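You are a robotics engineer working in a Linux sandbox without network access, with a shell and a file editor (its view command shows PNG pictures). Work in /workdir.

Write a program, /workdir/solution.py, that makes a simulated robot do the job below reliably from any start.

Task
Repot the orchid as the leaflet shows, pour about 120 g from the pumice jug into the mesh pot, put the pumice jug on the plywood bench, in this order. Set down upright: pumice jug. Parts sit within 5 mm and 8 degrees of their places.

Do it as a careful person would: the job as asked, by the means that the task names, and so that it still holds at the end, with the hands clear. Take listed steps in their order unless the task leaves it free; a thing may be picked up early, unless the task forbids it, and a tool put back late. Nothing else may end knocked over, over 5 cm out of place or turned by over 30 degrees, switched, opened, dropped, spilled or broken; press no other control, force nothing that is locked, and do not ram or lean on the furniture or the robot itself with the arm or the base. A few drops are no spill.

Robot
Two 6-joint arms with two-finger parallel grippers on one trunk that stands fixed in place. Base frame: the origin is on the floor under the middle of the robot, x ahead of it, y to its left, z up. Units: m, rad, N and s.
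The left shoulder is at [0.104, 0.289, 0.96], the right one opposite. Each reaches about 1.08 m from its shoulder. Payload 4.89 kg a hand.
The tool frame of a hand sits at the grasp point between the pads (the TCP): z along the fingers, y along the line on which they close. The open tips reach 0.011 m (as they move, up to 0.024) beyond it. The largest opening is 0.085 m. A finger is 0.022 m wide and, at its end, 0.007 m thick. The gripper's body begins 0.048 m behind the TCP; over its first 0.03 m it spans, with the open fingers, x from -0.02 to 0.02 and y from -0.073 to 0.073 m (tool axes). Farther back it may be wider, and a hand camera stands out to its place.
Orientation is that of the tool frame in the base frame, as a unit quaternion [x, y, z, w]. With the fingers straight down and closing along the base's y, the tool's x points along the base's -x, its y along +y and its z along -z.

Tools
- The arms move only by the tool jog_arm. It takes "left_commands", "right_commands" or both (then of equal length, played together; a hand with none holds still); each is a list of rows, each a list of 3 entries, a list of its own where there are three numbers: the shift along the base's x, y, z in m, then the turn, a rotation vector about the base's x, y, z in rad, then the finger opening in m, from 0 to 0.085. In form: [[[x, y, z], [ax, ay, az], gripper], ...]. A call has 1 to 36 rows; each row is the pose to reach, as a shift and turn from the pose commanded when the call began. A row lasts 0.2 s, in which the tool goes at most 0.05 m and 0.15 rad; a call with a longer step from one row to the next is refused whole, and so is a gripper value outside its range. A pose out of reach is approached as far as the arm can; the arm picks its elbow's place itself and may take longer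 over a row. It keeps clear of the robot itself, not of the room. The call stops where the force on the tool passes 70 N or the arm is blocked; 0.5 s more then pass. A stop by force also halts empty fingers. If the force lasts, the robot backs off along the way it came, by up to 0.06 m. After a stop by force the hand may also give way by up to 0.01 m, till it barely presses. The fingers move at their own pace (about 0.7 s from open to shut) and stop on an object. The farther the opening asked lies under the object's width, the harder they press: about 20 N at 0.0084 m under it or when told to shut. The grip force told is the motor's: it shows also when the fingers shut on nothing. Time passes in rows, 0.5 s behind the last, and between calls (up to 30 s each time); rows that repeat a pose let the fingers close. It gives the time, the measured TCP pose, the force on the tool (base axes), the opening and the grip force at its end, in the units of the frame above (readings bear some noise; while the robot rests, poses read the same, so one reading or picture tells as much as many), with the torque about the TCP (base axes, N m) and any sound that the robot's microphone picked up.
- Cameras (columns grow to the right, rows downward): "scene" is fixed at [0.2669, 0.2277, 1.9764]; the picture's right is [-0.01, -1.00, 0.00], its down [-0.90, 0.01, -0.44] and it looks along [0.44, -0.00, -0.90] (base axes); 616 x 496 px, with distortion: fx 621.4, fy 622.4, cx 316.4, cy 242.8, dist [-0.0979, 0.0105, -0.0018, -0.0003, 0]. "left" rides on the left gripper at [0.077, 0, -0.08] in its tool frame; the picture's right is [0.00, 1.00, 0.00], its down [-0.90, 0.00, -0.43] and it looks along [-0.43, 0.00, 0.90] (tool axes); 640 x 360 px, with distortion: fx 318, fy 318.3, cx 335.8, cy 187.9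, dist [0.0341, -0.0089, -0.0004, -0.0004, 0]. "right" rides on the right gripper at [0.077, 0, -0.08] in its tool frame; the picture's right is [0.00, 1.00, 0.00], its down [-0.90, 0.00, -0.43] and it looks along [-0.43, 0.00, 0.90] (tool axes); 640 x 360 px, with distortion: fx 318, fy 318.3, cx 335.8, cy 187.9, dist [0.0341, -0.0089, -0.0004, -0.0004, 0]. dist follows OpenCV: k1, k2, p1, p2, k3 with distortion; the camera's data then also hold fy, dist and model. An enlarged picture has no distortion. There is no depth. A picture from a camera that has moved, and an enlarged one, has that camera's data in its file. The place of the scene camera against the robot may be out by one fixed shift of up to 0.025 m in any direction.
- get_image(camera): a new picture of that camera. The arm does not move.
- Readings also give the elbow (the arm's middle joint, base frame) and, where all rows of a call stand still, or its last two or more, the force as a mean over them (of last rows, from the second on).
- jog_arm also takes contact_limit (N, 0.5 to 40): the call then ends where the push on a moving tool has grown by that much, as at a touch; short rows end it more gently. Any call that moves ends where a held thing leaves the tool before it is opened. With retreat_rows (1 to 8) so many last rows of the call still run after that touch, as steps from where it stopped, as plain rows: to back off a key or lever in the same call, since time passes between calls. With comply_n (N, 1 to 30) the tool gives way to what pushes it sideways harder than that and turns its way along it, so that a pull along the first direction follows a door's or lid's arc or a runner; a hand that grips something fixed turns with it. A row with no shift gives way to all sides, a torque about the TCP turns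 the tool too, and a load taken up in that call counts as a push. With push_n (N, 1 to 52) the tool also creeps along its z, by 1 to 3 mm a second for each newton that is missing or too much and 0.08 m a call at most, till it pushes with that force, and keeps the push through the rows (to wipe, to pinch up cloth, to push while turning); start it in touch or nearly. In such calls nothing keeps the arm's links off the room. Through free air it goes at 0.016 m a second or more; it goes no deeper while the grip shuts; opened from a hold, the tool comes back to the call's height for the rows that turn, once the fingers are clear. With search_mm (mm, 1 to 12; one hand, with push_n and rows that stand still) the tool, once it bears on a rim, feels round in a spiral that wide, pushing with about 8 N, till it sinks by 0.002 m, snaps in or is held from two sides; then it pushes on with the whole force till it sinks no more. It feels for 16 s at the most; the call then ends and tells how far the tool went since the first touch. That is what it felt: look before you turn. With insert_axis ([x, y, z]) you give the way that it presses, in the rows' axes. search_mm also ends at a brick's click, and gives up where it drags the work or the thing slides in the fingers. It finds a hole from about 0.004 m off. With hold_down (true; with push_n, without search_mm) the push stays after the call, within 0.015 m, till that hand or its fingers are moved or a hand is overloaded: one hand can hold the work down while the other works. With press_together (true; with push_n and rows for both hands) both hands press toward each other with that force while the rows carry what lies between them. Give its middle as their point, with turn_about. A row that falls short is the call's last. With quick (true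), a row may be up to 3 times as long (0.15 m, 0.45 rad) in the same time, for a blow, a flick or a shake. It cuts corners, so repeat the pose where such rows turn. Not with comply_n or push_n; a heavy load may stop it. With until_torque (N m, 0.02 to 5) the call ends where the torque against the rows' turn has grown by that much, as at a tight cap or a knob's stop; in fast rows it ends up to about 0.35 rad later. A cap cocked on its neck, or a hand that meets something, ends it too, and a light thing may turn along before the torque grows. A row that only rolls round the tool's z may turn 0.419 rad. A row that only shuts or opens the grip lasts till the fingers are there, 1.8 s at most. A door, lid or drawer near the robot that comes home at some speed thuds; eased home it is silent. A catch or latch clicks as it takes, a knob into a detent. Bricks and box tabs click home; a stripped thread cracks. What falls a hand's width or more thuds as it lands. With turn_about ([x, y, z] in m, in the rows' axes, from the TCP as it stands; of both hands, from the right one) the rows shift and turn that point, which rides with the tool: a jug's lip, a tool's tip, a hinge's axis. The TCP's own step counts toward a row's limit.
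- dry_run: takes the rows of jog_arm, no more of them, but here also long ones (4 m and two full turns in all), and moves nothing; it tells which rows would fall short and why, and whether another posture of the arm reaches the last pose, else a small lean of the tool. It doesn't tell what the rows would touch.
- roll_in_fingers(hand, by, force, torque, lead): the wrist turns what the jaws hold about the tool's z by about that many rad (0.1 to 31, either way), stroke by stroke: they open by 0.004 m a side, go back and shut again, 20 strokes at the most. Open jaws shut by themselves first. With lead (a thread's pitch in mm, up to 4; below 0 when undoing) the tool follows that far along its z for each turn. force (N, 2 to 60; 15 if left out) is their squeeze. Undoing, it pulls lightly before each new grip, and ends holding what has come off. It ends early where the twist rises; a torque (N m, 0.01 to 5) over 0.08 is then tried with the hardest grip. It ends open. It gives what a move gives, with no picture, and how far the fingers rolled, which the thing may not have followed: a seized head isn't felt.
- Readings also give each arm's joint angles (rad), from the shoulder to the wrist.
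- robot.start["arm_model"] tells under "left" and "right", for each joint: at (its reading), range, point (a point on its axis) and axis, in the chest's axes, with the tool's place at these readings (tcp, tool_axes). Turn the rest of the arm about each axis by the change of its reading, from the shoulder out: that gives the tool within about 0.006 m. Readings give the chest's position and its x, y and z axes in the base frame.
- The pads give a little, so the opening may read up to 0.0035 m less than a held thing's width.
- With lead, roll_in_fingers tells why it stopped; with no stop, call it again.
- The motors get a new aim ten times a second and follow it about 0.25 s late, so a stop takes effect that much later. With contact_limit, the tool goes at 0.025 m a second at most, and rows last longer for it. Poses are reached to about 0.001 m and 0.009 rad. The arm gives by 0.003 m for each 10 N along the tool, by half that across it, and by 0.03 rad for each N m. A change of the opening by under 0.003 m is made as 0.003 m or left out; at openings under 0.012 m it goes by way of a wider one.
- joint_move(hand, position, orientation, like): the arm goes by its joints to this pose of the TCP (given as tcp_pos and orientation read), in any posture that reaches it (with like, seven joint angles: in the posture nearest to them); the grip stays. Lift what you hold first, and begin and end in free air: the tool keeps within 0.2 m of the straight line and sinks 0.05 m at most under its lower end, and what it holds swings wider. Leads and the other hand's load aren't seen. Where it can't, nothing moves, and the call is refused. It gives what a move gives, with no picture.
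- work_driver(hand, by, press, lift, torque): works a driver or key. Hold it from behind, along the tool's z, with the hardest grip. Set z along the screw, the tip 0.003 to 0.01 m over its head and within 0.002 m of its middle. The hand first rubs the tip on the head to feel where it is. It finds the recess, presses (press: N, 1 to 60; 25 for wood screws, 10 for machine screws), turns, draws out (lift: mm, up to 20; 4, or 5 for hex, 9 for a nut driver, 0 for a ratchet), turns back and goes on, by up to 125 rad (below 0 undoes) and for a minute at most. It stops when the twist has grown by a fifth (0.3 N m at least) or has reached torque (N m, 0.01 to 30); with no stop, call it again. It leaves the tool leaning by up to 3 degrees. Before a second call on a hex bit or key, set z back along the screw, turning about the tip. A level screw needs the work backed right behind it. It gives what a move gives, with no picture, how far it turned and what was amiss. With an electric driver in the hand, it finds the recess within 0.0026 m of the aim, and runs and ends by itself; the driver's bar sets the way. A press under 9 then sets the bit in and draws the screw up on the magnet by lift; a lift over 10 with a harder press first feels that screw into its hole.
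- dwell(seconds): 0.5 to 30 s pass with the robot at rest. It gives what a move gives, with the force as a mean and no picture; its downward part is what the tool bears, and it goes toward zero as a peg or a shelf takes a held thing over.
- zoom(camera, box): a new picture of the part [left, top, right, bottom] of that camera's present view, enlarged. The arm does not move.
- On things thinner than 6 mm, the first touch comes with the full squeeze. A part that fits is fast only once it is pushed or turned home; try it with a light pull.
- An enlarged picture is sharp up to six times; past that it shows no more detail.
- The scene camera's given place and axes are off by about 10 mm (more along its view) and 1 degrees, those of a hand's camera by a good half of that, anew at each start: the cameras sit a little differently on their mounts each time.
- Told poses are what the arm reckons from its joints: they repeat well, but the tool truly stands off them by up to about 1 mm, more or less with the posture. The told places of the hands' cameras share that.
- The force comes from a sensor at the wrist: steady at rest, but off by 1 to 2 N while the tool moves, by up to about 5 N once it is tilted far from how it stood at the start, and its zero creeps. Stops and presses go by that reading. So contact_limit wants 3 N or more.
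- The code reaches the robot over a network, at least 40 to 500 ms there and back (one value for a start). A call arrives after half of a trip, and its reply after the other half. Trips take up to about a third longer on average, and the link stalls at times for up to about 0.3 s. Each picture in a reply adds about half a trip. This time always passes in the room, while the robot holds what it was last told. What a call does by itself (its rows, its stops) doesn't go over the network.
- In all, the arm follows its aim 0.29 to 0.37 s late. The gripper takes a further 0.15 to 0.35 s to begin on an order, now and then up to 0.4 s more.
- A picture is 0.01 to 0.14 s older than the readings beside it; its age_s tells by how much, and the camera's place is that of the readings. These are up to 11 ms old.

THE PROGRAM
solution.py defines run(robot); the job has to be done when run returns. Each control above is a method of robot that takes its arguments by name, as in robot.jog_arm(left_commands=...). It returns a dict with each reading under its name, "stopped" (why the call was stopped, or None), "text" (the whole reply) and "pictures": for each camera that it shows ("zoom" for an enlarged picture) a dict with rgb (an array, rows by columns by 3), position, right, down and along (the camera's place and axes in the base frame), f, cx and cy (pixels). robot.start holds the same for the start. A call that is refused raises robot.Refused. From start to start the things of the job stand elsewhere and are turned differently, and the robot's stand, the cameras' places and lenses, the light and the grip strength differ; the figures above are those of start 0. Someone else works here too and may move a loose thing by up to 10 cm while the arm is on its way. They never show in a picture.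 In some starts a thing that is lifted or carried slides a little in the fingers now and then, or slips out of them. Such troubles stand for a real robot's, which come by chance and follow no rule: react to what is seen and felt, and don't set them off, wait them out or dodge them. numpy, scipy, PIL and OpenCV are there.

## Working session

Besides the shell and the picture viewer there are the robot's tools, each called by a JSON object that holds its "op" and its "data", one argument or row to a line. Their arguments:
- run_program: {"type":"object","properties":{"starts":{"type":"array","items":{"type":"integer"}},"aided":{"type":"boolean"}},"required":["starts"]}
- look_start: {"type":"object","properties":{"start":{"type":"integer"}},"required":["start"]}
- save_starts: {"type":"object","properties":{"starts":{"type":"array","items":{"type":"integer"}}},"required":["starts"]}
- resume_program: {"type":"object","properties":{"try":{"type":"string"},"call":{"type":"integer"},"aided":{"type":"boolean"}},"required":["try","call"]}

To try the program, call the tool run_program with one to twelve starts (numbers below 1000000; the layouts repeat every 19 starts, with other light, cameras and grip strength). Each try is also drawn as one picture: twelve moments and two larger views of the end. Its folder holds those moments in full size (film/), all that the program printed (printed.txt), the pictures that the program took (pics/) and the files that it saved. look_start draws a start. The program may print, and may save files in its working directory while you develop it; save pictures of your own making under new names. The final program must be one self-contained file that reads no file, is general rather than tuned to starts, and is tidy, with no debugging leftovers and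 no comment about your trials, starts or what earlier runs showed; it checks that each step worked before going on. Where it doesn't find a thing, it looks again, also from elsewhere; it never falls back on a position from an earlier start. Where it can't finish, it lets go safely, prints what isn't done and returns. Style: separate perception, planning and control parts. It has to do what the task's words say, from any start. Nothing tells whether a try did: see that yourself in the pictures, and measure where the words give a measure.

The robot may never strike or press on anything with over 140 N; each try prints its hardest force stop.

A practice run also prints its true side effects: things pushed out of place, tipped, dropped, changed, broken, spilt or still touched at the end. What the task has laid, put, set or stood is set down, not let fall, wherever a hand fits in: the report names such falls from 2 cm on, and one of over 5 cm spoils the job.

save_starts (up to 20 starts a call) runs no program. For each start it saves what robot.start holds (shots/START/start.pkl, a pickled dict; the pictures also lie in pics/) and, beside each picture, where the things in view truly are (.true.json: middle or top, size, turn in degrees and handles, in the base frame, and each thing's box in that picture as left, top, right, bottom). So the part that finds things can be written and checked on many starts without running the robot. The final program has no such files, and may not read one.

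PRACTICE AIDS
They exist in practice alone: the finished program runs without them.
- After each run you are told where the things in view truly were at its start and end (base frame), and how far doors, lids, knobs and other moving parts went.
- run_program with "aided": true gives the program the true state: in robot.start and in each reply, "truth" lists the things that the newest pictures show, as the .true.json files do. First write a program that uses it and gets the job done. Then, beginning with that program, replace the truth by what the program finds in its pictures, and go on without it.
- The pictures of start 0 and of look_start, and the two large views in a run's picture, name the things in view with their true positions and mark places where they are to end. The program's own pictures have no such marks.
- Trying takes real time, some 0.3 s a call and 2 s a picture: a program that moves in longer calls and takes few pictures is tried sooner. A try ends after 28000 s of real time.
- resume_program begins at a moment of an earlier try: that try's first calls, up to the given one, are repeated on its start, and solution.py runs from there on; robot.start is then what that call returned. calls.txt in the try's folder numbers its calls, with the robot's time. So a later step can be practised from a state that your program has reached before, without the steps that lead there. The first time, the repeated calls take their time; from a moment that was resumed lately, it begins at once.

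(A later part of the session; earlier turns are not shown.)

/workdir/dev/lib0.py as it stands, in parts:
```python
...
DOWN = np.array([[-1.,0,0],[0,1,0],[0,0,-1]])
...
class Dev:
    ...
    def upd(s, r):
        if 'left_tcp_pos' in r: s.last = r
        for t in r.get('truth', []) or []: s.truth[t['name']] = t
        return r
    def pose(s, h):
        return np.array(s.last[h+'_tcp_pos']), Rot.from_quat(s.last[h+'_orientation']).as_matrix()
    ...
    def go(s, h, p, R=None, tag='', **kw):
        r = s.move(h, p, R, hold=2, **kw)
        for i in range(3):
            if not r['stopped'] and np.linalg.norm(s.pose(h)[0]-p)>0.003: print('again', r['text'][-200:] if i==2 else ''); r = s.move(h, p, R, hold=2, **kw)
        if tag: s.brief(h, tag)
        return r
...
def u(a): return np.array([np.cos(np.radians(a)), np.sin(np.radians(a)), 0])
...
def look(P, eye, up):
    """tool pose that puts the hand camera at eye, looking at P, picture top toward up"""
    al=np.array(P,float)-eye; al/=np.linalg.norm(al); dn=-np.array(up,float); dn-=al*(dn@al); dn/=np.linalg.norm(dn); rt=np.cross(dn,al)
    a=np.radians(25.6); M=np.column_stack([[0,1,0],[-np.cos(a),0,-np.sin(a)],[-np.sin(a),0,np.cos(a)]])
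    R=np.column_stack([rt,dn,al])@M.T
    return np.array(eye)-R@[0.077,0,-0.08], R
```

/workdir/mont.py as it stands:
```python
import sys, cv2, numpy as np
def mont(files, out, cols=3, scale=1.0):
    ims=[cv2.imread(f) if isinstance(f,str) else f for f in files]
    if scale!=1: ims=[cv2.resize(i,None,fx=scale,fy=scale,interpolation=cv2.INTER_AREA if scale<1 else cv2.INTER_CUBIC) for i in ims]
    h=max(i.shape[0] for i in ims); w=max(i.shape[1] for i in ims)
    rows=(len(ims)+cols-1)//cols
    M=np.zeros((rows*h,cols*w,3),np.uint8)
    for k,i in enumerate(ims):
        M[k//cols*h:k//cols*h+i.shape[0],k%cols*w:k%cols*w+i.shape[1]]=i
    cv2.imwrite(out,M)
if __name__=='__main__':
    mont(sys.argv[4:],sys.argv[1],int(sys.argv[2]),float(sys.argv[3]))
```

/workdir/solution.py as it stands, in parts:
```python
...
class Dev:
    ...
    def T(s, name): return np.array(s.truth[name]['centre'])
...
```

View /tmp/a.png

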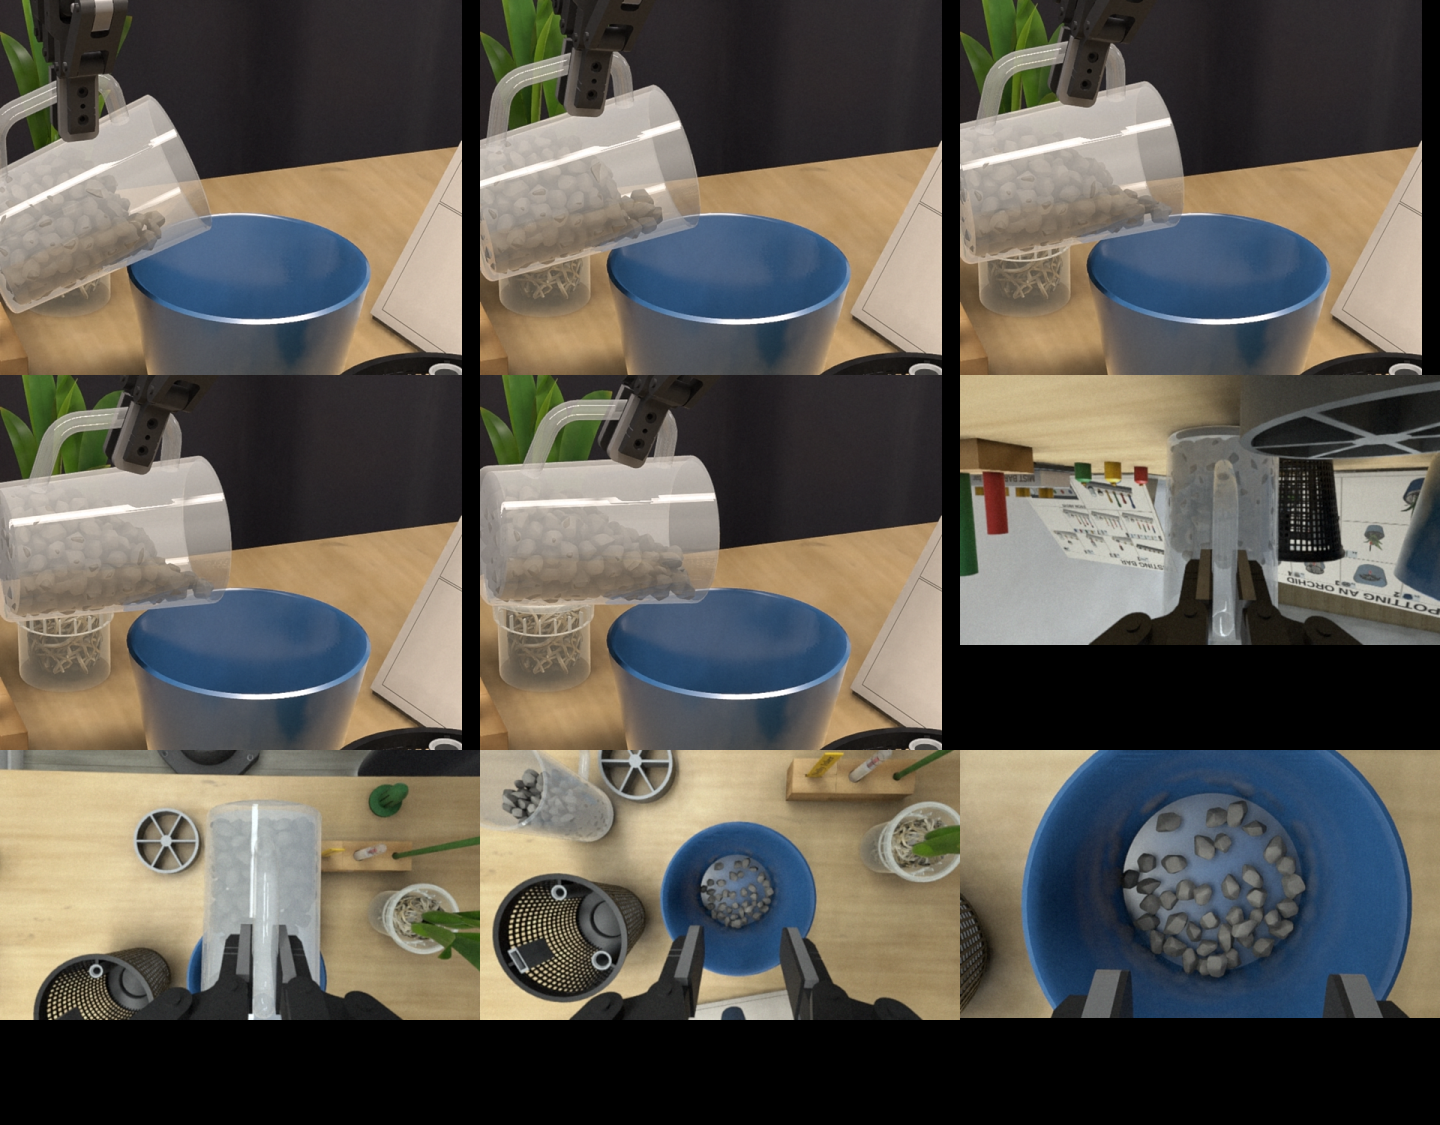

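```bash
cd /workdir; grep -n "" runs/012_start10/calls.txt | sed -n '28,62p' | tr '\n' ';'; cat > dev/e10.py <<'E'
def run(robot):
    d = Dev(robot); L='left'
    def W(s=1):
        r=d.upd(robot.dwell(seconds=s)); return r['left_mean force']
    d.go(L,[0.6,0.15,1.1],DOWN)
    z=[0,0,0]
    def series(tag,dp,dr,n=10,rows=8):
        F=[W()];P=[]
        for i in range(n):
            sg=1 if i<n/2 else -1
            d.upd(robot.jog_arm(left_commands=[[list(np.array(dp)*k*sg),list(np.array(dr)*k*sg),0.025] for k in range(1,rows+1)])); F.append(W()); P.append(d.last['left_tcp_pos'])
        F=np.array(F); print(tag,'z',F[:,2],'sd diff',np.diff(F,axis=0).std(0),'span',np.ptp(P,axis=0))
    for a in (0.002,0.004,0.006,0.008,0.011): series(f'r{a}',[0.,0,0],[0,a,0.])
    for a in (0.0001,0.0002,0.0003,0.0004,0.0006): series(f'x{a}',[a,0,0.],[0,0,0.])
    F=np.array([W(2) for i in range(100)]); 
    for k in (1,2,5,10,20,40): print(k*2.1,(F[k:]-F[:-k]).std(0),(F[k:]-F[:-k]).mean(0))
E
cat dev/lib0.py dev/e10.py > solution.py
```

```text
28:28 59.7 s jog_arm;29:29 62.6 s jog_arm;30:30 64.3 s jog_arm;31:31 64.5 s get_image;32:32 68.0 s jog_arm;33:33 70.2 s jog_arm;34:34 70.3 s get_image;35:35 71.7 s jog_arm;36:36 71.8 s get_image;37:37 73.2 s jog_arm;38:38 73.3 s get_image;39:39 74.7 s jog_arm;40:40 74.8 s get_image;41:41 76.2 s jog_arm;42:42 76.3 s get_image;43:43 77.7 s jog_arm;44:44 79.8 s dwell;45:45 81.7 s jog_arm;46:46 83.9 s dwell;47:47 84.0 s get_image;48:48 85.4 s jog_arm;49:49 87.3 s jog_arm;50:50 88.6 s jog_arm;51:51 90.7 s dwell;52:52 92.6 s jog_arm;53:53 94.8 s dwell;54:54 94.9 s get_image;55:55 96.3 s jog_arm;56:56 98.4 s jog_arm;57:57 100.3 s jog_arm;58:58 100.4 s get_image;59:59 100.6 s get_image;60:60 102.8 s jog_arm;61:61 104.9 s jog_arm;62:62 107.8 s jog_arm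;
```

{"op": "resume_program", "data": {
  "try": "010_start10",
  "call": 27,
  "aided": true
}}

```text
start 10: the program ran to its end; ended at 731 s after 311 calls; force stops 0; side effects: none; picture: runs/013_start10/film.png
truly, at the start (base frame, m): pot riser middle [0.616, 0.078, 0.75], turned -89.0 degrees; mesh pot middle [0.823, 0.034, 0.793], turned 90.0 degrees; air cone middle [0.548, 0.402, 0.764], turned -74.0 degrees; potbound orchid middle [0.716, 0.42, 0.869], turned -73.0 degrees; green cane middle [0.638, 0.398, 0.846], turned -90.0 degrees; water level gauge middle [0.635, 0.351, 0.791], turned -90.0 degrees; yellow name tag middle [0.636, 0.301, 0.791], turned -90.0 degrees; pumice jug middle [0.627, -0.059, 0.803], turned 73.0 degrees; plywood bench top [0.86, -0.129, 0.74], turned -90.0 degrees
truly, at the end (base frame, m): pot riser middle [0.616, 0.078, 0.75], turned -89.0 degrees; mesh pot middle [0.823, 0.034, 0.793], turned 90.0 degrees; air cone middle [0.548, 0.402, 0.764], turned -74.0 degrees; potbound orchid middle [0.716, 0.42, 0.869], turned -73.0 degrees; green cane middle [0.638, 0.398, 0.846], turned -90.0 degrees; water level gauge middle [0.635, 0.351, 0.791], turned -90.0 degrees; yellow name tag middle [0.636, 0.301, 0.791], turned -90.0 degrees; pumice jug middle [0.666, 0.005, 0.803], turned 159.0 degrees; plywood bench top [0.86, -0.129, 0.74], turned -90.0 degrees; glazed cover pot middle [0.78, 0.211, 0.798], turned -90.0 degrees; outgrown clear pot middle [0.717, 0.416, 0.776], turned -73.0 degrees
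r0.002 z [-1.06  0.09 -0.69 -0.5  -0.36 -0.19 -0.66 -0.46 -0.28 -0.52 -0.3 ] sd diff [0.6141 0.7121 0.4855] span [0.0006 0.0002 0.0001]
r0.004 z [-0.34 -0.95 -0.25 -0.66 -0.43 -0.84 -0.02 -1.05 -0.48 -0.37 -0.94] sd diff [0.5091 0.2566 0.6009] span [0.0004 0.0005 0.0005]
r0.006 z [-0.92 -0.6  -0.14 -0.88 -1.21 -0.73 -1.26 -0.17 -0.76 -0.3  -0.26] sd diff [0.6204 0.5358 0.5646] span [0.0007 0.0008 0.0007]
r0.008 z [-0.28 -0.68 -0.62 -0.66 -1.13 -1.6  -0.17 -1.18 -0.69 -0.38 -0.64] sd diff [0.3443 0.5725 0.6374] span [0.0006 0.0005 0.0006]
r0.011 z [-0.64 -0.89 -0.52 -0.94 -0.56 -1.01 -1.41 -0.97 -1.4  -0.93 -0.34] sd diff [0.6042 0.3749 0.4268] span [0.0006 0.0007 0.0003]
x0.0001 z [-0.29 -0.03 -0.07 -0.07 -0.59 -0.7  -0.73 -1.09 -0.63 -0.59 -0.32] sd diff [0.4594 0.3733 0.2772] span [0.0043 0.001  0.0004]
x0.0002 z [-0.32 -0.6  -0.67 -0.72 -0.97 -0.5  -0.64 -1.3  -0.75 -0.89 -0.5 ] sd diff [0.4776 0.4656 0.3599] span [0.007  0.0006 0.0003]
x0.0003 z [-0.52 -0.51 -0.85 -0.4  -0.83 -0.52 -0.26 -0.22 -0.46 -0.65 -0.9 ] sd diff [0.3756 0.4809 0.2846] span [0.0121 0.001  0.0008]
x0.0004 z [-0.89 -0.62 -0.69 -0.95 -0.57 -0.63 -0.23 -0.07 -0.54 -0.52 -0.46] sd diff [0.3648 0.5421 0.2618] span [0.0153 0.0004 0.0003]
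x0.0006 z [-0.45 -0.82 -1.05 -0.79 -0.82 -0.19 -0.81 -0.36 -1.   -0.63 -1.03] sd diff [0.4296 0.5747 0.4376] span [0.0237 0.0011 0.0006]
2.1 [0.0217 0.0254 0.0252] [ 0.0005 -0.0022 -0.0012]
4.2 [0.0297 0.0348 0.0332] [ 0.0012 -0.0048 -0.0026]
10.5 [0.0505 0.0537 0.0438] [ 0.0032 -0.0139 -0.0064]
21.0 [0.0714 0.0609 0.0539] [ 0.0089 -0.0327 -0.0122]
42.0 [0.0771 0.0827 0.0719] [ 0.0147 -0.0598 -0.0231]
84.0 [0.0713 0.1007 0.0376] [ 0.0645 -0.1005 -0.0447]
```

```bash
cd /workdir; cat > dev/e11.py <<'E'
def run(robot):
    d = Dev(robot); L='left'; d.grip[L]=0
    z=[0,0,0]
    def W(s=1):
        r=d.upd(robot.dwell(seconds=s)); return r['left_mean force'][2]
    def cam():
        c=robot.zoom(camera=L,box=[300,160,407,220])['pictures']['zoom']
        U,_,Vt=np.linalg.svd(np.column_stack([c['right'],c['down'],c['along']])); return np.array(c['position']),U@Vt
    p,R=d.pose(L)
    for i in range(8):
        d.go(L,p+Z*0.004,R); a=W(); ta=d.last['left_wrist_torque']; c0=cam(); pa=d.pose(L)[0]
        d.grip[L]=0.02; d.upd(robot.jog_arm(left_commands=[[z,z,0.02]]*4)); b=W(); c1=cam()
        print('dF',round(b-a,2),'dT',np.array(d.last['left_wrist_torque'])-ta,'dp',(d.pose(L)[0]-pa)*1000,'dcam',(c1[0]-c0[0])*1000,'rot',Rot.from_matrix(c1[1]@c0[1].T).as_rotvec()*1000, d.last['left_joint angles'])
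        t=[t for t in robot.get_image(camera='scene')['truth'] if t['name']=='pumice jug'][0]
        J=np.array(t['centre'])-0.019*u(159); J[2]=0.74; p=J-u(-21)*0.073+Z*0.084
        d.go(L,p,R); d.grip[L]=0; d.upd(robot.jog_arm(left_commands=[[z,z,0]]*4))
    d.go(L,p+Z*0.1,R)
    c0=cam()
    for i in range(8):
        v=np.random.randn(3)*0.01; w=np.random.randn(3)*0.03
        d.upd(robot.jog_arm(left_commands=[[list(v),list(w),0],[list(v),list(w),0],[[0,0,0.005],z,0],[[0,0,0.005],z,0],[z,z,0],[z,z,0],[z,z,0]])); c1=cam()
        print('ret',(c1[0]-c0[0])*1000,Rot.from_matrix(c1[1]@c0[1].T).as_rotvec()*1000)
E
cat dev/lib0.py dev/e11.py > solution.py
```

```text
(no output)
```

{"op": "resume_program", "data": {
  "try": "012_start10",
  "call": 33,
  "aided": true
}}

```text
start 10: the program ran to its end; ended at 174 s after 90 calls; force stops 0; side effects: rp jug is still touched; picture: runs/014_start10/film.png
truly, at the start (base frame, m): pot riser middle [0.616, 0.078, 0.75], turned -89.0 degrees; mesh pot middle [0.823, 0.034, 0.793], turned 90.0 degrees; air cone middle [0.548, 0.402, 0.764], turned -74.0 degrees; potbound orchid middle [0.716, 0.42, 0.869], turned -73.0 degrees; green cane middle [0.638, 0.398, 0.846], turned -90.0 degrees; water level gauge middle [0.635, 0.351, 0.791], turned -90.0 degrees; yellow name tag middle [0.636, 0.301, 0.791], turned -90.0 degrees; pumice jug middle [0.627, -0.059, 0.803], turned 73.0 degrees; plywood bench top [0.86, -0.129, 0.74], turned -90.0 degrees
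truly, at the end (base frame, m): pot riser middle [0.614, 0.081, 0.75], turned -89.0 degrees; mesh pot middle [0.823, 0.034, 0.793], turned 90.0 degrees; air cone middle [0.548, 0.402, 0.764], turned -74.0 degrees; potbound orchid middle [0.716, 0.42, 0.869], turned -73.0 degrees; green cane middle [0.638, 0.398, 0.846], turned -90.0 degrees; water level gauge middle [0.635, 0.351, 0.791], turned -90.0 degrees; yellow name tag middle [0.636, 0.301, 0.791], turned -90.0 degrees; pumice jug middle [0.641, 0.015, 0.901], turned 159.0 degrees; plywood bench top [0.86, -0.129, 0.74], turned -90.0 degrees; red riser middle [0.65, -0.204, 0.784], turned -90.0 degrees; glazed cover pot middle [0.78, 0.211, 0.798], turned -90.0 degrees; green riser middle [0.65, -0.256, 0.807], turned -90.0 degrees; yellow mist nozzle middle [0.78, -0.194, 0.755], turned -90.0 degrees; blue riser middle [0.65, -0.308, 0.799], turned -90.0 degrees; red mist nozzle middle [0.84, -0.194, 0.755], turned -90.0 degrees; green mist nozzle middle [0.78, -0.249, 0.755], turned -90.0 degrees
dF 2.17 dT [-0.08 -0.13 -0.07] dp [ 0.   0.  -0.1] dcam [ 0.2  0.3 -1.1] rot [-2.8404 -8.0374 -0.0043] [0.45, 0.963, 0.0, 2.019, 4.208, 1.651, 0.026]
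dF 3.02 dT [ 0.04 -0.07  0.15] dp [ 0.  -0.2  1.1] dcam [ 0.2 -0.3  1.4] rot [ 0.4412  0.0174 -0.4726] [0.45, 0.962, 0.0, 2.025, 4.208, 1.651, 0.026]
dF 3.3 dT [-0.03 -0.01 -0.1 ] dp [0.  0.  0.8] dcam [ 0.2  0.  -0.2] rot [-2.5435 -8.3262 -0.307 ] [0.447, 0.962, 0.0, 2.035, 4.225, 1.641, 0.021]
dF 3.03 dT [-0.08 -0.07 -0.19] dp [-1.   0.4  0.6] dcam [-0.5  0.2 -0.3] rot [-2.9766 -8.3393 -0.392 ] [0.454, 0.96, 0.0, 2.044, 4.225, 1.655, 0.026]
dF 2.55 dT [-0.01 -0.12  0.11] dp [ 0.   0.  -0.1] dcam [ 0.2 -0.2 -1.1] rot [-2.545  -8.5228 -0.3154] [0.454, 0.96, 0.0, 2.051, 4.238, 1.656, 0.024]
dF 2.07 dT [-0.04 -0.22  0.13] dp [-0.2  0.1  1. ] dcam [-0.1  0.1  1. ] rot [-0.1187  0.1325 -0.1816] [0.454, 0.953, 0.0, 2.065, 4.241, 1.655, 0.024]
dF 2.92 dT [-0.04 -0.14  0.03] dp [ 0.   0.  -0.1] dcam [ 0.3 -0.2 -0.8] rot [-2.3484 -7.991  -0.115 ] [0.454, 0.96, 0.0, 2.066, 4.255, 1.656, 0.023]
dF 2.17 dT [-0.08 -0.21  0.02] dp [-0.1  0.   0.8] dcam [0.4 0.1 0. ] rot [-2.6851 -8.4751  0.1864] [0.452, 0.953, 0.0, 2.082, 4.259, 1.649, 0.03]
ret [ 0.3  0.5 -0.8] [ 2.825  -6.4155 -1.4084]
ret [ 0.3  0.7 -1. ] [ 3.1846 -7.9129  0.3084]
ret [ 0.1  0.8 -0.8] [ 1.688  -4.332  -1.0951]
ret [ 0.1  0.9 -0.1] [ 3.2812 -2.2325 -1.3864]
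ret [0.  1.1 0. ] [ 4.3183 -0.3045 -1.3856]
ret [-0.2  0.1  0.5] [ 5.1328 -1.2451  0.7423]
ret [ 0.   0.1 -0.3] [ 3.2038 -4.6833  0.4874]
ret [-0.2  1.2 -0.5] [ 3.7848 -3.811  -5.341 ]
```

```bash
cd /workdir; cat > dev/e12.py <<'E'
def run(robot):
    d = Dev(robot); L='left'
    z=[0,0,0]
    P=np.array([0.616,0.078,0.76])
    d.go(L,*look(P,P+Z*0.25,[-1,0,0]))
    def cam():
        c=robot.zoom(camera=L,box=[282,158,389,218])['pictures']['zoom']
        U,_,Vt=np.linalg.svd(np.column_stack([c['right'],c['down'],c['along']])); R=U@Vt; q=(P-c['position'])@R
        return np.array([q[0]/q[2],q[1]/q[2]])*250,cv2.cvtColor(c['rgb'],cv2.COLOR_RGB2GRAY).astype(np.float32),c['f']
    for name,dp,dr in (('x',[0.0003,0,0],z),('y',[0,0.0003,0],z),('ry',z,[0,0.002,0])):
        c0=cam(); F0=robot.dwell(seconds=1)['left_mean force']
        for i in range(9):
            r=robot.jog_arm(left_commands=[[dp,dr,0.025]]*4); c1=cam()
            w=np.eye(2,3,dtype=np.float32); _,w=cv2.findTransformECC(c0[1],c1[1],w,cv2.MOTION_TRANSLATION)
            print(name,'told',(c1[0]-c0[0]).round(2),'seen',(w[:,2]/c1[2]*250).round(2),r['left_tcp_pos'],r['left_joint angles'],r['left_mean force'])
E
cat dev/lib0.py dev/e12.py > solution.py
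```

```text
(no output)
```

{"op": "resume_program", "data": {
  "try": "010_start10",
  "call": 27,
  "aided": true
}}

```text
start 10: the program ran to its end; ended at 112 s after 61 calls; force stops 0; side effects: none; picture: runs/015_start10/film.png
truly, at the start (base frame, m): pot riser middle [0.616, 0.078, 0.75], turned -89.0 degrees; mesh pot middle [0.823, 0.034, 0.793], turned 90.0 degrees; air cone middle [0.548, 0.402, 0.764], turned -74.0 degrees; potbound orchid middle [0.716, 0.42, 0.869], turned -73.0 degrees; green cane middle [0.638, 0.398, 0.846], turned -90.0 degrees; water level gauge middle [0.635, 0.351, 0.791], turned -90.0 degrees; yellow name tag middle [0.636, 0.301, 0.791], turned -90.0 degrees; pumice jug middle [0.627, -0.059, 0.803], turned 73.0 degrees; plywood bench top [0.86, -0.129, 0.74], turned -90.0 degrees
truly, at the end (base frame, m): pot riser middle [0.616, 0.078, 0.75], turned -89.0 degrees; mesh pot middle [0.823, 0.034, 0.793], turned 90.0 degrees; air cone middle [0.548, 0.402, 0.764], turned -74.0 degrees; potbound orchid middle [0.716, 0.42, 0.869], turned -73.0 degrees; green cane middle [0.638, 0.398, 0.846], turned -90.0 degrees; water level gauge middle [0.635, 0.351, 0.791], turned -90.0 degrees; yellow name tag middle [0.636, 0.301, 0.791], turned -90.0 degrees; pumice jug middle [0.666, 0.005, 0.803], turned 159.0 degrees; plywood bench top [0.86, -0.129, 0.74], turned -90.0 degrees; glazed cover pot middle [0.78, 0.211, 0.798], turned -90.0 degrees; red riser middle [0.65, -0.204, 0.784], turned -90.0 degrees; yellow mist nozzle middle [0.78, -0.194, 0.755], turned -90.0 degrees; green riser middle [0.65, -0.256, 0.807], turned -90.0 degrees; red mist nozzle middle [0.84, -0.194, 0.755],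 turned -90.0 degrees; outgrown clear pot middle [0.717, 0.416, 0.776], turned -73.0 degrees; green mist nozzle middle [0.78, -0.249, 0.755], turned -90.0 degrees
[ 0.04 -3.12] seen [ 0.5  -2.83] [0.6542, 0.0782, 0.9047] [0.279, 0.77, 0.0, 1.059, 1.4, 1.445, 0.253] [-0.62, -0.15, -1.35]
y told [0. 0.] seen [0.02 0.02] [0.6542, 0.0782, 0.9047] [0.279, 0.77, 0.0, 1.059, 1.4, 1.445, 0.253] [-0.62, -0.16, -1.37]
y told [0. 0.] seen [0.01 0.02] [0.6542, 0.0782, 0.9047] [0.279, 0.77, 0.0, 1.059, 1.4, 1.445, 0.253] [-0.62, -0.14, -1.35]
y told [-1.13  0.69] seen [-1.24  0.62] [0.6537, 0.0793, 0.9047] [0.279, 0.766, 0.0, 1.065, 1.401, 1.445, 0.251] [-0.44, 0.19, -0.84]
y told [-1.03  0.69] seen [-1.23  0.62] [0.6537, 0.0793, 0.9047] [0.279, 0.768, 0.0, 1.065, 1.401, 1.445, 0.251] [-0.31, 0.26, -0.77]
y told [-1.13  0.69] seen [-1.24  0.61] [0.6537, 0.0793, 0.9047] [0.279, 0.766, 0.0, 1.065, 1.401, 1.445, 0.251] [-0.31, 0.25, -0.75]
y told [-1.13  0.69] seen [-1.24  0.62] [0.6537, 0.0793, 0.9047] [0.279, 0.768, 0.0, 1.065, 1.401, 1.445, 0.251] [-0.29, 0.27, -0.74]
y told [-2.21  0.62] seen [-2.16  0.29] [0.6539, 0.0806, 0.9047] [0.278, 0.766, 0.0, 1.066, 1.401, 1.447, 0.251] [-0.58, 0.3, -1.02]
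y told [-2.21  0.62] seen [-2.17  0.3 ] [0.6539, 0.0806, 0.9047] [0.278, 0.766, 0.0, 1.066, 1.401, 1.447, 0.251] [-0.58, 0.24, -1.01]
y told [-2.21  0.62] seen [-2.17  0.3 ] [0.6539, 0.0806, 0.9047] [0.278, 0.766, 0.0, 1.066, 1.401, 1.447, 0.251] [-0.6, 0.29, -1.06]
ry told [0. 0.] seen [0.01 0.01] [0.6539, 0.0806, 0.9047] [0.278, 0.766, 0.0, 1.066, 1.401, 1.447, 0.251] [-0.59, 0.24, -0.99]
ry told [0. 0.] seen [0.   0.01] [0.6539, 0.0806, 0.9047] [0.278, 0.766, 0.0, 1.066, 1.401, 1.447, 0.251] [-0.6, 0.23, -1.0]
ry told [-0.27  0.79] seen [-0.37  1.12] [0.654, 0.0805, 0.9047] [0.278, 0.773, 0.0, 1.054, 1.389, 1.447, 0.251] [-0.25, 0.06, -1.25]
ry told [-0.27  0.79] seen [-0.35  1.13] [0.654, 0.0806, 0.9047] [0.278, 0.773, 0.0, 1.054, 1.389, 1.447, 0.251] [-0.28, 0.05, -1.21]
ry told [-0.27  0.79] seen [-0.35  1.12] [0.654, 0.0805, 0.9047] [0.278, 0.773, 0.0, 1.054, 1.389, 1.447, 0.251] [-0.28, 0.04, -1.23]
ry told [-0.27  0.79] seen [-0.35  1.12] [0.654, 0.0805, 0.9047] [0.278, 0.773, 0.0, 1.054, 1.389, 1.447, 0.251] [-0.24, 0.07, -1.21]
ry told [-0.27  0.79] seen [-0.35  1.12] [0.654, 0.0805, 0.9047] [0.278, 0.773, 0.0, 1.054, 1.389, 1.447, 0.251] [-0.26, 0.09, -1.2]
ry told [-0.47  2.28] seen [-0.74  2.24] [0.6541, 0.0805, 0.9047] [0.278, 0.778, 0.0, 1.044, 1.375, 1.447, 0.251] [-0.82, -0.23, -0.79]
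ry told [-0.48  2.28] seen [-0.74  2.23] [0.654, 0.0805, 0.9047] [0.278, 0.778, 0.0, 1.044, 1.375, 1.447, 0.251] [-0.78, -0.3, -0.82]
```

```bash
cd /workdir; cat > dev/lib1.py <<'E'
import numpy as np, cv2, pickle, time
from scipy.spatial.transform import Rotation as Rot
np.set_printoptions(precision=4, suppress=True, linewidth=200)
DOWN = np.array([[-1.,0,0],[0,1,0],[0,0,-1]])
def Rz(d): return Rot.from_euler('z', d, degrees=True).as_matrix()
def Ry(d): return Rot.from_euler('y', d, degrees=True).as_matrix()
def Rx(d): return Rot.from_euler('x', d, degrees=True).as_matrix()
def u(a): return np.array([np.cos(np.radians(a)), np.sin(np.radians(a)), 0])
Z = np.array([0,0,1.])
def rv(R): return Rot.from_matrix(R).as_rotvec()
def ex(v): return Rot.from_rotvec(v).as_matrix()
class A:
    def __init__(s, robot, h='left'):
        s.r=robot; s.h=h; s.last=robot.start; s.g=min(.085,s.last[h+'_grip_width']); s.aim=s.pose()
        if s.last[h+'_finger_force']>5: s.g=0
    def pose(s): return np.array(s.last[s.h+'_tcp_pos']), Rot.from_quat(s.last[s.h+'_orientation']).as_matrix()
    def jog(s, poses, **kw):
        for i in range(0,len(poses),36):
            ch=poses[i:i+36]; p0,R0=s.aim
            s.last=s.r.jog_arm(**{s.h+'_commands':[[(p-p0).tolist(),rv(R@R0.T).tolist(),float(s.g)] for p,R in ch]},**kw); s.aim=ch[-1]
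            if s.last['stopped'] or np.linalg.norm(s.pose()[0]-s.aim[0])>0.006:
                print('STOP',s.last['stopped'] and s.last['stopped'][:60],s.pose()[0],s.aim[0]); s.aim=s.pose(); return False
        return True
    def go(s,p,R=None,g=None,step=.045,turn=.14,hold=1,**kw):
        if g is not None: s.g=g
        p0,R0=s.aim; R=R0 if R is None else R; p=np.array(p,float); w=rv(R@R0.T)
        n=max(1,int(np.ceil(max(np.linalg.norm(p-p0)/step,np.linalg.norm(w)/turn))))
        return s.jog([(p0+(p-p0)*k/n,ex(w*k/n)@R0) for k in range(1,n+1)]+[(p,R)]*hold,**kw)
    def grip(s,g): s.g=g; s.jog([s.aim]*3)
    def F(s,t=1):
        s.last=s.r.dwell(seconds=t); return np.array(s.last[s.h+'_mean force'])
    def truth(s,name):
        for cam in ('scene','left'):
            for t in s.r.get_image(camera=cam)['truth']:
                if t['name']==name: return t
    def shot(s,name,P,half,cam='scene'):
        c=s.r.start['pictures']['scene'] if cam=='scene' else s.r.get_image(camera=cam)['pictures'][cam]
        d=np.array(P)-c['position']; z=d@c['along']; x=c['cx']+c['f']*(d@c['right'])/z; y=c['cy']+c['f']*(d@c['down'])/z
        H,W=c['rgb'].shape[:2]; hh=min(max(half*c['f']/z,H/12),H/2); hw=hh*W/H; x=np.clip(x,hw,W-hw); y=np.clip(y,hh,H-hh)
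        cv2.imwrite(name+'.png',s.r.zoom(camera=cam,box=[int(x-hw),int(y-hh),int(x+hw),int(y+hh)])['pictures']['zoom']['rgb'][...,::-1])
def look(P, eye, up):
    al=np.array(P,float)-eye; al/=np.linalg.norm(al); dn=-np.array(up,float); dn-=al*(dn@al); dn/=np.linalg.norm(dn); rt=np.cross(dn,al)
    a=np.radians(25.6); M=np.column_stack([[0,1,0],[-np.cos(a),0,-np.sin(a)],[-np.sin(a),0,np.cos(a)]])
    R=np.column_stack([rt,dn,al])@M.T
    return np.array(eye)-R@[0.077,0,-0.08], R
E
cat > dev/e13.py <<'E'
def run(robot):
    a=A(robot); p,R=a.pose()
    def weigh():
        nonlocal p
        a.go(p+Z*0.0032,R); a.go(p+Z*0.0026); f=a.F(); p1,R1=a.pose(); a.grip(0.015); g=a.F(); p2,R2=a.pose()
        print('W',round(g[2]-f[2],2),'lift',round((p1[2]-p[2])*1000,1),(p2-p1)*1000,(rv(R2@R1.T)*1000).round(0),'dxy',(g-f)[:2],a.truth('pumice jug')['centre'])
        p=p-u(-21)*0.001
        a.go(p); a.grip(0)
    for i in range(12): weigh()
E
cat dev/lib1.py dev/e13.py > solution.py
```

```text
(no output)
```

{"op": "resume_program", "data": {
  "try": "012_start10",
  "call": 33,
  "aided": true
}}

```text
start 10: the program ran to its end; ended at 194 s after 96 calls; force stops 0; side effects: rp jug is still touched; picture: runs/016_start10/film.png
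truly, at the start (base frame, m): pot riser middle [0.616, 0.078, 0.75], turned -89.0 degrees; mesh pot middle [0.823, 0.034, 0.793], turned 90.0 degrees; air cone middle [0.548, 0.402, 0.764], turned -74.0 degrees; potbound orchid middle [0.716, 0.42, 0.869], turned -73.0 degrees; green cane middle [0.638, 0.398, 0.846], turned -90.0 degrees; water level gauge middle [0.635, 0.351, 0.791], turned -90.0 degrees; yellow name tag middle [0.636, 0.301, 0.791], turned -90.0 degrees; pumice jug middle [0.627, -0.059, 0.803], turned 73.0 degrees; plywood bench top [0.86, -0.129, 0.74], turned -90.0 degrees
truly, at the end (base frame, m): pot riser middle [0.616, 0.078, 0.75], turned -89.0 degrees; mesh pot middle [0.823, 0.034, 0.793], turned 90.0 degrees; air cone middle [0.548, 0.402, 0.764], turned -74.0 degrees; potbound orchid middle [0.716, 0.42, 0.869], turned -73.0 degrees; green cane middle [0.638, 0.398, 0.846], turned -90.0 degrees; water level gauge middle [0.635, 0.351, 0.791], turned -90.0 degrees; yellow name tag middle [0.636, 0.301, 0.791], turned -90.0 degrees; pumice jug middle [0.655, 0.01, 0.803], turned 160.0 degrees; plywood bench top [0.86, -0.129, 0.74], turned -90.0 degrees; red riser middle [0.65, -0.204, 0.784], turned -90.0 degrees; glazed cover pot middle [0.78, 0.211, 0.798], turned -90.0 degrees; green riser middle [0.65, -0.256, 0.807], turned -90.0 degrees; yellow mist nozzle middle [0.78, -0.194, 0.755], turned -90.0 degrees; red mist nozzle middle [0.84, -0.194, 0.755], turned -90.0 degrees; green mist nozzle middle [0.78, -0.249, 0.755], turned -90.0 degrees; blue riser middle [0.65, -0.308, 0.799], turned -90.0 degrees
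W 1.95 lift 2.0 [0.  0.  0.3] [-4. -7.  1.] dxy [-0.01  0.45] [0.666, 0.005, 0.803]
W 2.49 lift 2.0 [0.1 0.  0.4] [0. 0. 0.] dxy [-0.03  0.33] [0.665, 0.006, 0.803]
W 2.57 lift 2.1 [-0.1  0.  -0.1] [-5. -9. -2.] dxy [0.3  1.06] [0.664, 0.006, 0.803]
W 2.21 lift 1.9 [0.  0.1 0.9] [-3. -8. -1.] dxy [ 0.   -0.38] [0.663, 0.007, 0.803]
W 2.61 lift 2.6 [0. 0. 0.] [0. 0. 0.] dxy [0.22 0.11] [0.661, 0.007, 0.803]
W 2.35 lift 2.2 [ 0.   0.1 -0.1] [-3. -8. -1.] dxy [-0.44 -0.68] [0.661, 0.008, 0.803]
W 3.01 lift 2.1 [-0.8  0.4  0.4] [0. 0. 0.] dxy [ 0.82 -0.92] [0.659, 0.008, 0.803]
W 1.63 lift 2.1 [0.1 0.  0.4] [ -2. -10.  -3.] dxy [ 0.01 -0.1 ] [0.658, 0.009, 0.803]
W 2.35 lift 2.1 [-0.3  0.2  0. ] [ -3. -10.  -1.] dxy [-0.34 -0.03] [0.657, 0.009, 0.803]
W 2.98 lift 2.0 [0. 0. 0.] [0. 0. 0.] dxy [ 0.51 -0.23] [0.657, 0.01, 0.803]
W 2.32 lift 2.1 [0. 0. 0.] [-4. -7.  0.] dxy [-0.37  0.52] [0.656, 0.01, 0.803]
W 2.58 lift 2.4 [-0.3 -1.   0.1] [0. 0. 0.] dxy [ 0.18 -0.03] [0.655, 0.01, 0.803]
```

```bash
cd /workdir; cat > dev/e14.py <<'E'
def run(robot):
    a=A(robot); p,R=a.pose(); az=-21
    J=np.array([0.666,0.005,0.74])-0.019*u(159)
    lip=R.T@(J+u(az)*0.042+Z*0.125-p)
    Q=np.array([0.66,0.20,0.79])
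    def pose(t,h=0):
        Rt=Ry(t)@Rz(-az)@R; return Q+Z*h-Rt@lip,Rt
    def avg(n=25):
        F=[]; p0,R0=a.aim
        for i in range(n):
            a.jog([(p0+Z*0.004*((i+1)%2),R0)]); F.append(a.last['left_wrist_force'][2])
        return np.array(F)
    a.go(p+Z*0.15); a.go(*pose(0,0.2)); a.go(*pose(60,0.1)); a.go(*pose(85,0.02))
    for k,t in enumerate((95,100,105,110,115,120,130)):
        Q[1]=0.24-0.02*k
        a.go(*pose(t),turn=0.03,hold=3); a.shot(f'p{t}',Q+Z*0.02,0.13)
    print(a.last['text'])
    a.go(*pose(85,0.03)); a.go(*pose(0,0.2)); a.go(p+Z*0.15,R); a.go(p+Z*0.002); a.grip(0.04); a.go(p-R[:,2]*0.06); a.go(p+Z*0.2)
    a.go(*look([0.66,0.19,0.74],[0.64,0.19,1.1],[-1,0,0])); a.shot('all',[0.66,0.19,0.74],0.2,'left'); a.shot('all2',[0.66,0.19,0.74],0.11,'left')
E
cat dev/lib1.py dev/e14.py > solution.py
```

```text
(no output)
```

{"op": "resume_program", "data": {
  "try": "012_start10",
  "call": 33,
  "aided": true
}}

```text
start 10: the program crashed; ended at 81 s after 5 calls; force stops 0; side effects: rp jug tipped; spilled 8 ml or g; rp jug is still touched; something was spilt; picture: runs/017_start10/film.png
truly, at the start (base frame, m): pot riser middle [0.616, 0.078, 0.75], turned -89.0 degrees; mesh pot middle [0.823, 0.034, 0.793], turned 90.0 degrees; air cone middle [0.548, 0.402, 0.764], turned -74.0 degrees; potbound orchid middle [0.716, 0.42, 0.869], turned -73.0 degrees; green cane middle [0.638, 0.398, 0.846], turned -90.0 degrees; water level gauge middle [0.635, 0.351, 0.791], turned -90.0 degrees; yellow name tag middle [0.636, 0.301, 0.791], turned -90.0 degrees; pumice jug middle [0.627, -0.059, 0.803], turned 73.0 degrees; plywood bench top [0.86, -0.129, 0.74], turned -90.0 degrees
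truly, at the end (base frame, m): pot riser middle [0.616, 0.078, 0.75], turned -89.0 degrees; mesh pot middle [0.823, 0.034, 0.793], turned 90.0 degrees; air cone middle [0.548, 0.402, 0.764], turned -74.0 degrees; potbound orchid middle [0.716, 0.42, 0.869], turned -73.0 degrees; green cane middle [0.638, 0.398, 0.846], turned -90.0 degrees; water level gauge middle [0.635, 0.351, 0.791], turned -90.0 degrees; pumice jug middle [0.603, 0.24, 0.856], turned -7.0 degrees; plywood bench top [0.86, -0.129, 0.74], turned -90.0 degrees; glazed cover pot middle [0.78, 0.211, 0.798], turned -90.0 degrees; outgrown clear pot middle [0.717, 0.416, 0.776], turned -73.0 degrees; leaflet middle [1.055, 0.127, 0.873], turned -78.0 degrees
Traceback (most recent call last):
  File "solution.py", line 61, in run
    a.go(*pose(t),turn=0.03,hold=3); a.shot(f'p{t}',Q+Z*0.02,0.13)
                                     ~~~~~~^^^^^^^^^^^^^^^^^^^^^^^
  File "solution.py", line 37, in shot
    c=s.r.start['pictures']['scene'] if cam=='scene' else s.r.get_image(camera=cam)['pictures'][cam]
      ~~~~~~~~~~~~~~~~~~~~~^^^^^^^^^
KeyError: 'scene'
```

```bash
cd /workdir; sed -i "s/c=s.r.start\['pictures'\]\['scene'\] if cam=='scene' else s.r.get_image(camera=cam)\['pictures'\]\[cam\]/c=s.r.get_image(camera=cam)['pictures'][cam]/" dev/lib1.py; cat dev/lib1.py dev/e14.py > solution.py
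```

```text
(no output)
```

{"op": "resume_program", "data": {
  "try": "012_start10",
  "call": 33,
  "aided": true
}}

```text
start 10: the program ran to its end; ended at 112 s after 37 calls; force stops 0; side effects: spilled 177 ml or g; something was spilt; picture: runs/018_start10/film.png
truly, at the start (base frame, m): pot riser middle [0.616, 0.078, 0.75], turned -89.0 degrees; mesh pot middle [0.823, 0.034, 0.793], turned 90.0 degrees; air cone middle [0.548, 0.402, 0.764], turned -74.0 degrees; potbound orchid middle [0.716, 0.42, 0.869], turned -73.0 degrees; green cane middle [0.638, 0.398, 0.846], turned -90.0 degrees; water level gauge middle [0.635, 0.351, 0.791], turned -90.0 degrees; yellow name tag middle [0.636, 0.301, 0.791], turned -90.0 degrees; pumice jug middle [0.627, -0.059, 0.803], turned 73.0 degrees; plywood bench top [0.86, -0.129, 0.74], turned -90.0 degrees
truly, at the end (base frame, m): pot riser middle [0.616, 0.078, 0.75], turned -89.0 degrees; mesh pot middle [0.823, 0.034, 0.793], turned 90.0 degrees; air cone middle [0.548, 0.402, 0.764], turned -74.0 degrees; potbound orchid middle [0.716, 0.42, 0.869], turned -73.0 degrees; green cane middle [0.638, 0.398, 0.846], turned -90.0 degrees; water level gauge middle [0.635, 0.351, 0.791], turned -90.0 degrees; yellow name tag middle [0.636, 0.301, 0.791], turned -90.0 degrees; pumice jug middle [0.666, 0.006, 0.803], turned 159.0 degrees; plywood bench top [0.86, -0.129, 0.74], turned -90.0 degrees; glazed cover pot middle [0.78, 0.211, 0.798], turned -90.0 degrees; outgrown clear pot middle [0.717, 0.416, 0.776], turned -73.0 degrees; leaflet middle [1.055, 0.127, 0.873], turned -78.0 degrees; red riser middle [0.65, -0.204, 0.784], turned -90.0 degrees
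STOP None [0.6879 0.1333 0.9073] [0.7032 0.1197 0.9043]
time: 93.7
left_tcp_pos: [0.6879, 0.1333, 0.9073]
left_orientation: [0.001, 0.895, 0.0, -0.445]
left_wrist_force: [-1.2, 0.6, -2.4]
left_wrist_torque: [-0.06, 0.04, 0.09]
left_grip_width: 0.0104
left_finger_force: 43.9
left_joint angles: [0.182, 1.346, 0.0, 0.026, 0.456, 1.428, 0.108]
left_elbow: [0.4661, 0.3381, 1.055]
left hand out of reach, approached as far as the arm can: row 3 (row 3: joint 3 at its end (1 is at the shoulder); short by 0.007 m and 0.035 rad)
right_tcp_pos: [0.45, -0.4498, 1.2]
right_orientation: [0.0, 1.0, 0.0, 0.0]
right_wrist_force: [-0.1, 0.0, -0.1]
right_wrist_torque: [-0.02, -0.02, 0.01]
right_grip_width: 0.0853
right_finger_force: 0.1
right_joint angles: [-0.426, -0.281, 0.0, 1.663, 1.382, 1.571, -0.426]
right_elbow: [-0.044, -0.3651, 1.368]
left joints allow a turn about the tool's z of: [3.142, -2.793]
chest position: [-0.0001, 0.0, 0.9601]
chest axes: [[1.0, 0.0, 0.0], [0.0, 1.0, 0.0], [0.0, 0.0, 1.0]]
```

```bash
cd /workdir; r=runs/018_start10; python3 mont.py /tmp/a.png 3 0.75 $r/p95.png $r/p100.png $r/p105.png $r/p110.png $r/p115.png $r/p120.png $r/p130.png $r/all.png $r/all2.png
```

```text
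(no output)
```

View /tmp/a.png

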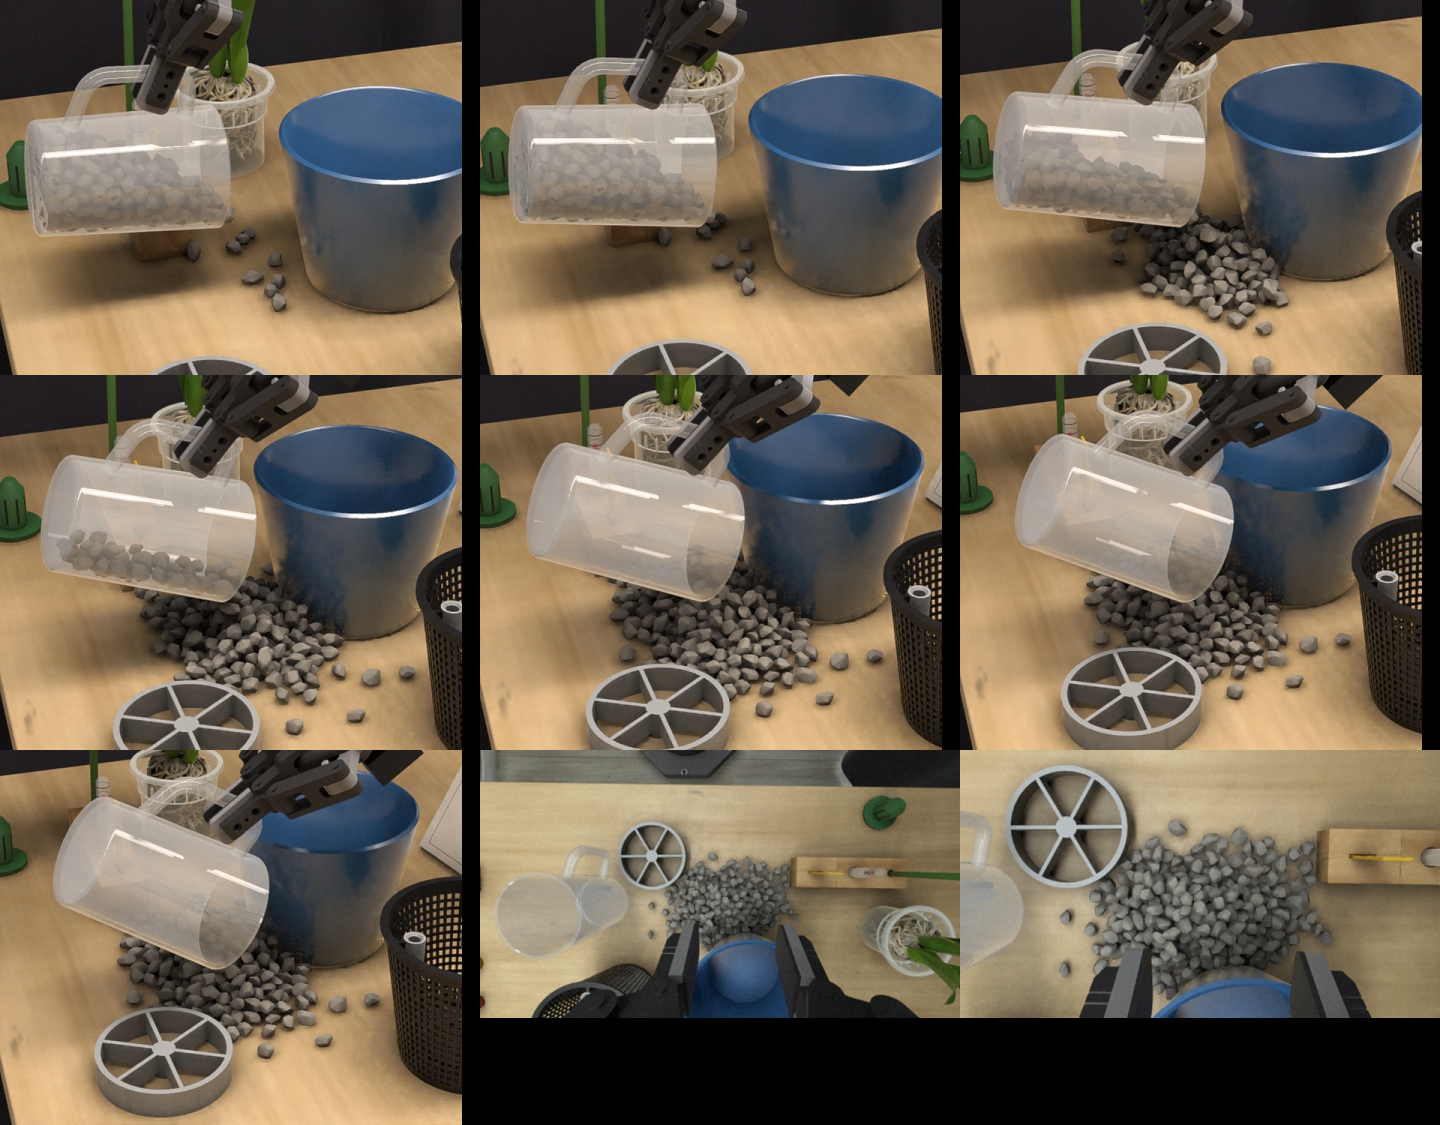

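```bash
cd /workdir; cat > dev/e15.py <<'E'
def run(robot):
    a=A(robot); b=A(robot,'right'); p,R=a.pose(); az=-21
    J=np.array([0.666,0.005,0.74])-0.019*u(159)
    lip=R.T@(J+u(az)*0.042+Z*0.125-p); top=R.T@(J+Z*0.125-p)
    Q=np.array([0.66,0.20,0.82])
    def pose(t,h=0):
        Rt=Ry(t)@Rz(-az)@R; return Q+Z*h-Rt@lip,Rt
    S=np.array([0.62,0.06,1.0]); R0=Rz(-az)@R
    a.go(p+Z*0.15); a.go(S-R0@top,R0)
    pb,Rb=look(S,S+Z*0.19,u(150)); b.go([0.5,-0.25,1.25],Rz(80)@DOWN); b.go(pb,Rb); print(b.last['right_joint angles'])
    def gauge(name):
        out=[]
        for k in range(3):
            a.go(S+0.022*u(120*k)-R0@top,R0,hold=2)
            c=robot.get_image(camera='right')['pictures']['right']; P=a.pose()[0]+a.pose()[1]@top
            d=P-c['position']; z=d@c['along']; x=c['cx']+c['f']*(d@c['right'])/z; y=c['cy']+c['f']*(d@c['down'])/z; hh=0.056*318/z; hw=hh*16/9
            c=robot.zoom(camera='right',box=[int(x-hw),int(y-hh),int(x+hw),int(y+hh)])['pictures']['zoom']; out.append((c,P))
        pickle.dump(out,open(name+'.pkl','wb')); cv2.imwrite(name+'.png',c['rgb'][...,::-1])
    gauge('g0')
    for k,(t,amp,n) in enumerate(((75,0,0),(92,.004,10),(92,.008,10),(92,.008,10),(92,.012,10),(92,.012,10),(96,.012,10),(96,.012,10))):
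        a.go(*pose(0,0.16)); a.go(*pose(60,0.08)); a.go(*pose(75,0.02)); a.go(*pose(t),turn=0.06)
        p1,R1=a.aim
        if n: a.jog([(p1+u(0)*amp*(-1)**i,R1) for i in range(2*n)]+[(p1,R1)]*2)
        a.shot(f'p{k}',Q+Z*0.02,0.13)
        a.go(*pose(75,0.02)); a.go(*pose(0,0.16)); gauge(f'g{k+1}')
E
cat dev/lib1.py dev/e15.py > solution.py
```

```text
(no output)
```

{"op": "resume_program", "data": {
  "try": "012_start10",
  "call": 33,
  "aided": true
}}

```text
start 10: the program ran to its end; ended at 266 s after 156 calls; force stops 0; side effects: spilled 71 ml or g; rp jug is still touched; something was spilt; picture: runs/019_start10/film.png
truly, at the start (base frame, m): pot riser middle [0.616, 0.078, 0.75], turned -89.0 degrees; mesh pot middle [0.823, 0.034, 0.793], turned 90.0 degrees; air cone middle [0.548, 0.402, 0.764], turned -74.0 degrees; potbound orchid middle [0.716, 0.42, 0.869], turned -73.0 degrees; green cane middle [0.638, 0.398, 0.846], turned -90.0 degrees; water level gauge middle [0.635, 0.351, 0.791], turned -90.0 degrees; yellow name tag middle [0.636, 0.301, 0.791], turned -90.0 degrees; pumice jug middle [0.627, -0.059, 0.803], turned 73.0 degrees; plywood bench top [0.86, -0.129, 0.74], turned -90.0 degrees
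truly, at the end (base frame, m): pot riser middle [0.616, 0.078, 0.75], turned -89.0 degrees; mesh pot middle [0.823, 0.034, 0.793], turned 90.0 degrees; air cone middle [0.548, 0.402, 0.764], turned -74.0 degrees; potbound orchid middle [0.716, 0.42, 0.869], turned -73.0 degrees; green cane middle [0.638, 0.398, 0.846], turned -90.0 degrees; water level gauge middle [0.635, 0.351, 0.791], turned -90.0 degrees; yellow name tag middle [0.636, 0.301, 0.791], turned -90.0 degrees; pumice jug middle [0.593, 0.042, 0.938], turned -180.0 degrees; plywood bench top [0.86, -0.129, 0.74], turned -90.0 degrees; red riser middle [0.65, -0.204, 0.784], turned -90.0 degrees; glazed cover pot middle [0.78, 0.211, 0.798], turned -90.0 degrees; green riser middle [0.65, -0.256, 0.807], turned -90.0 degrees; yellow mist nozzle middle [0.78, -0.194, 0.755], turned -90.0 degrees; blue riser middle [0.65, -0.308, 0.799], turned -90.0 degrees; green mist nozzle middle [0.78, -0.249, 0.755], turned -90.0 degrees; red mist nozzle middle [0.84, -0.194, 0.755], turned -90.0 degrees
[0.374, 0.794, 0.0, 0.59, 1.089, 1.227, 0.841]
```

```bash
cd /workdir; r=runs/019_start10; python3 mont.py /tmp/a.png 4 0.55 $r/p[0-7].png $r/g[0-7].png
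```

```text
(no output)
```

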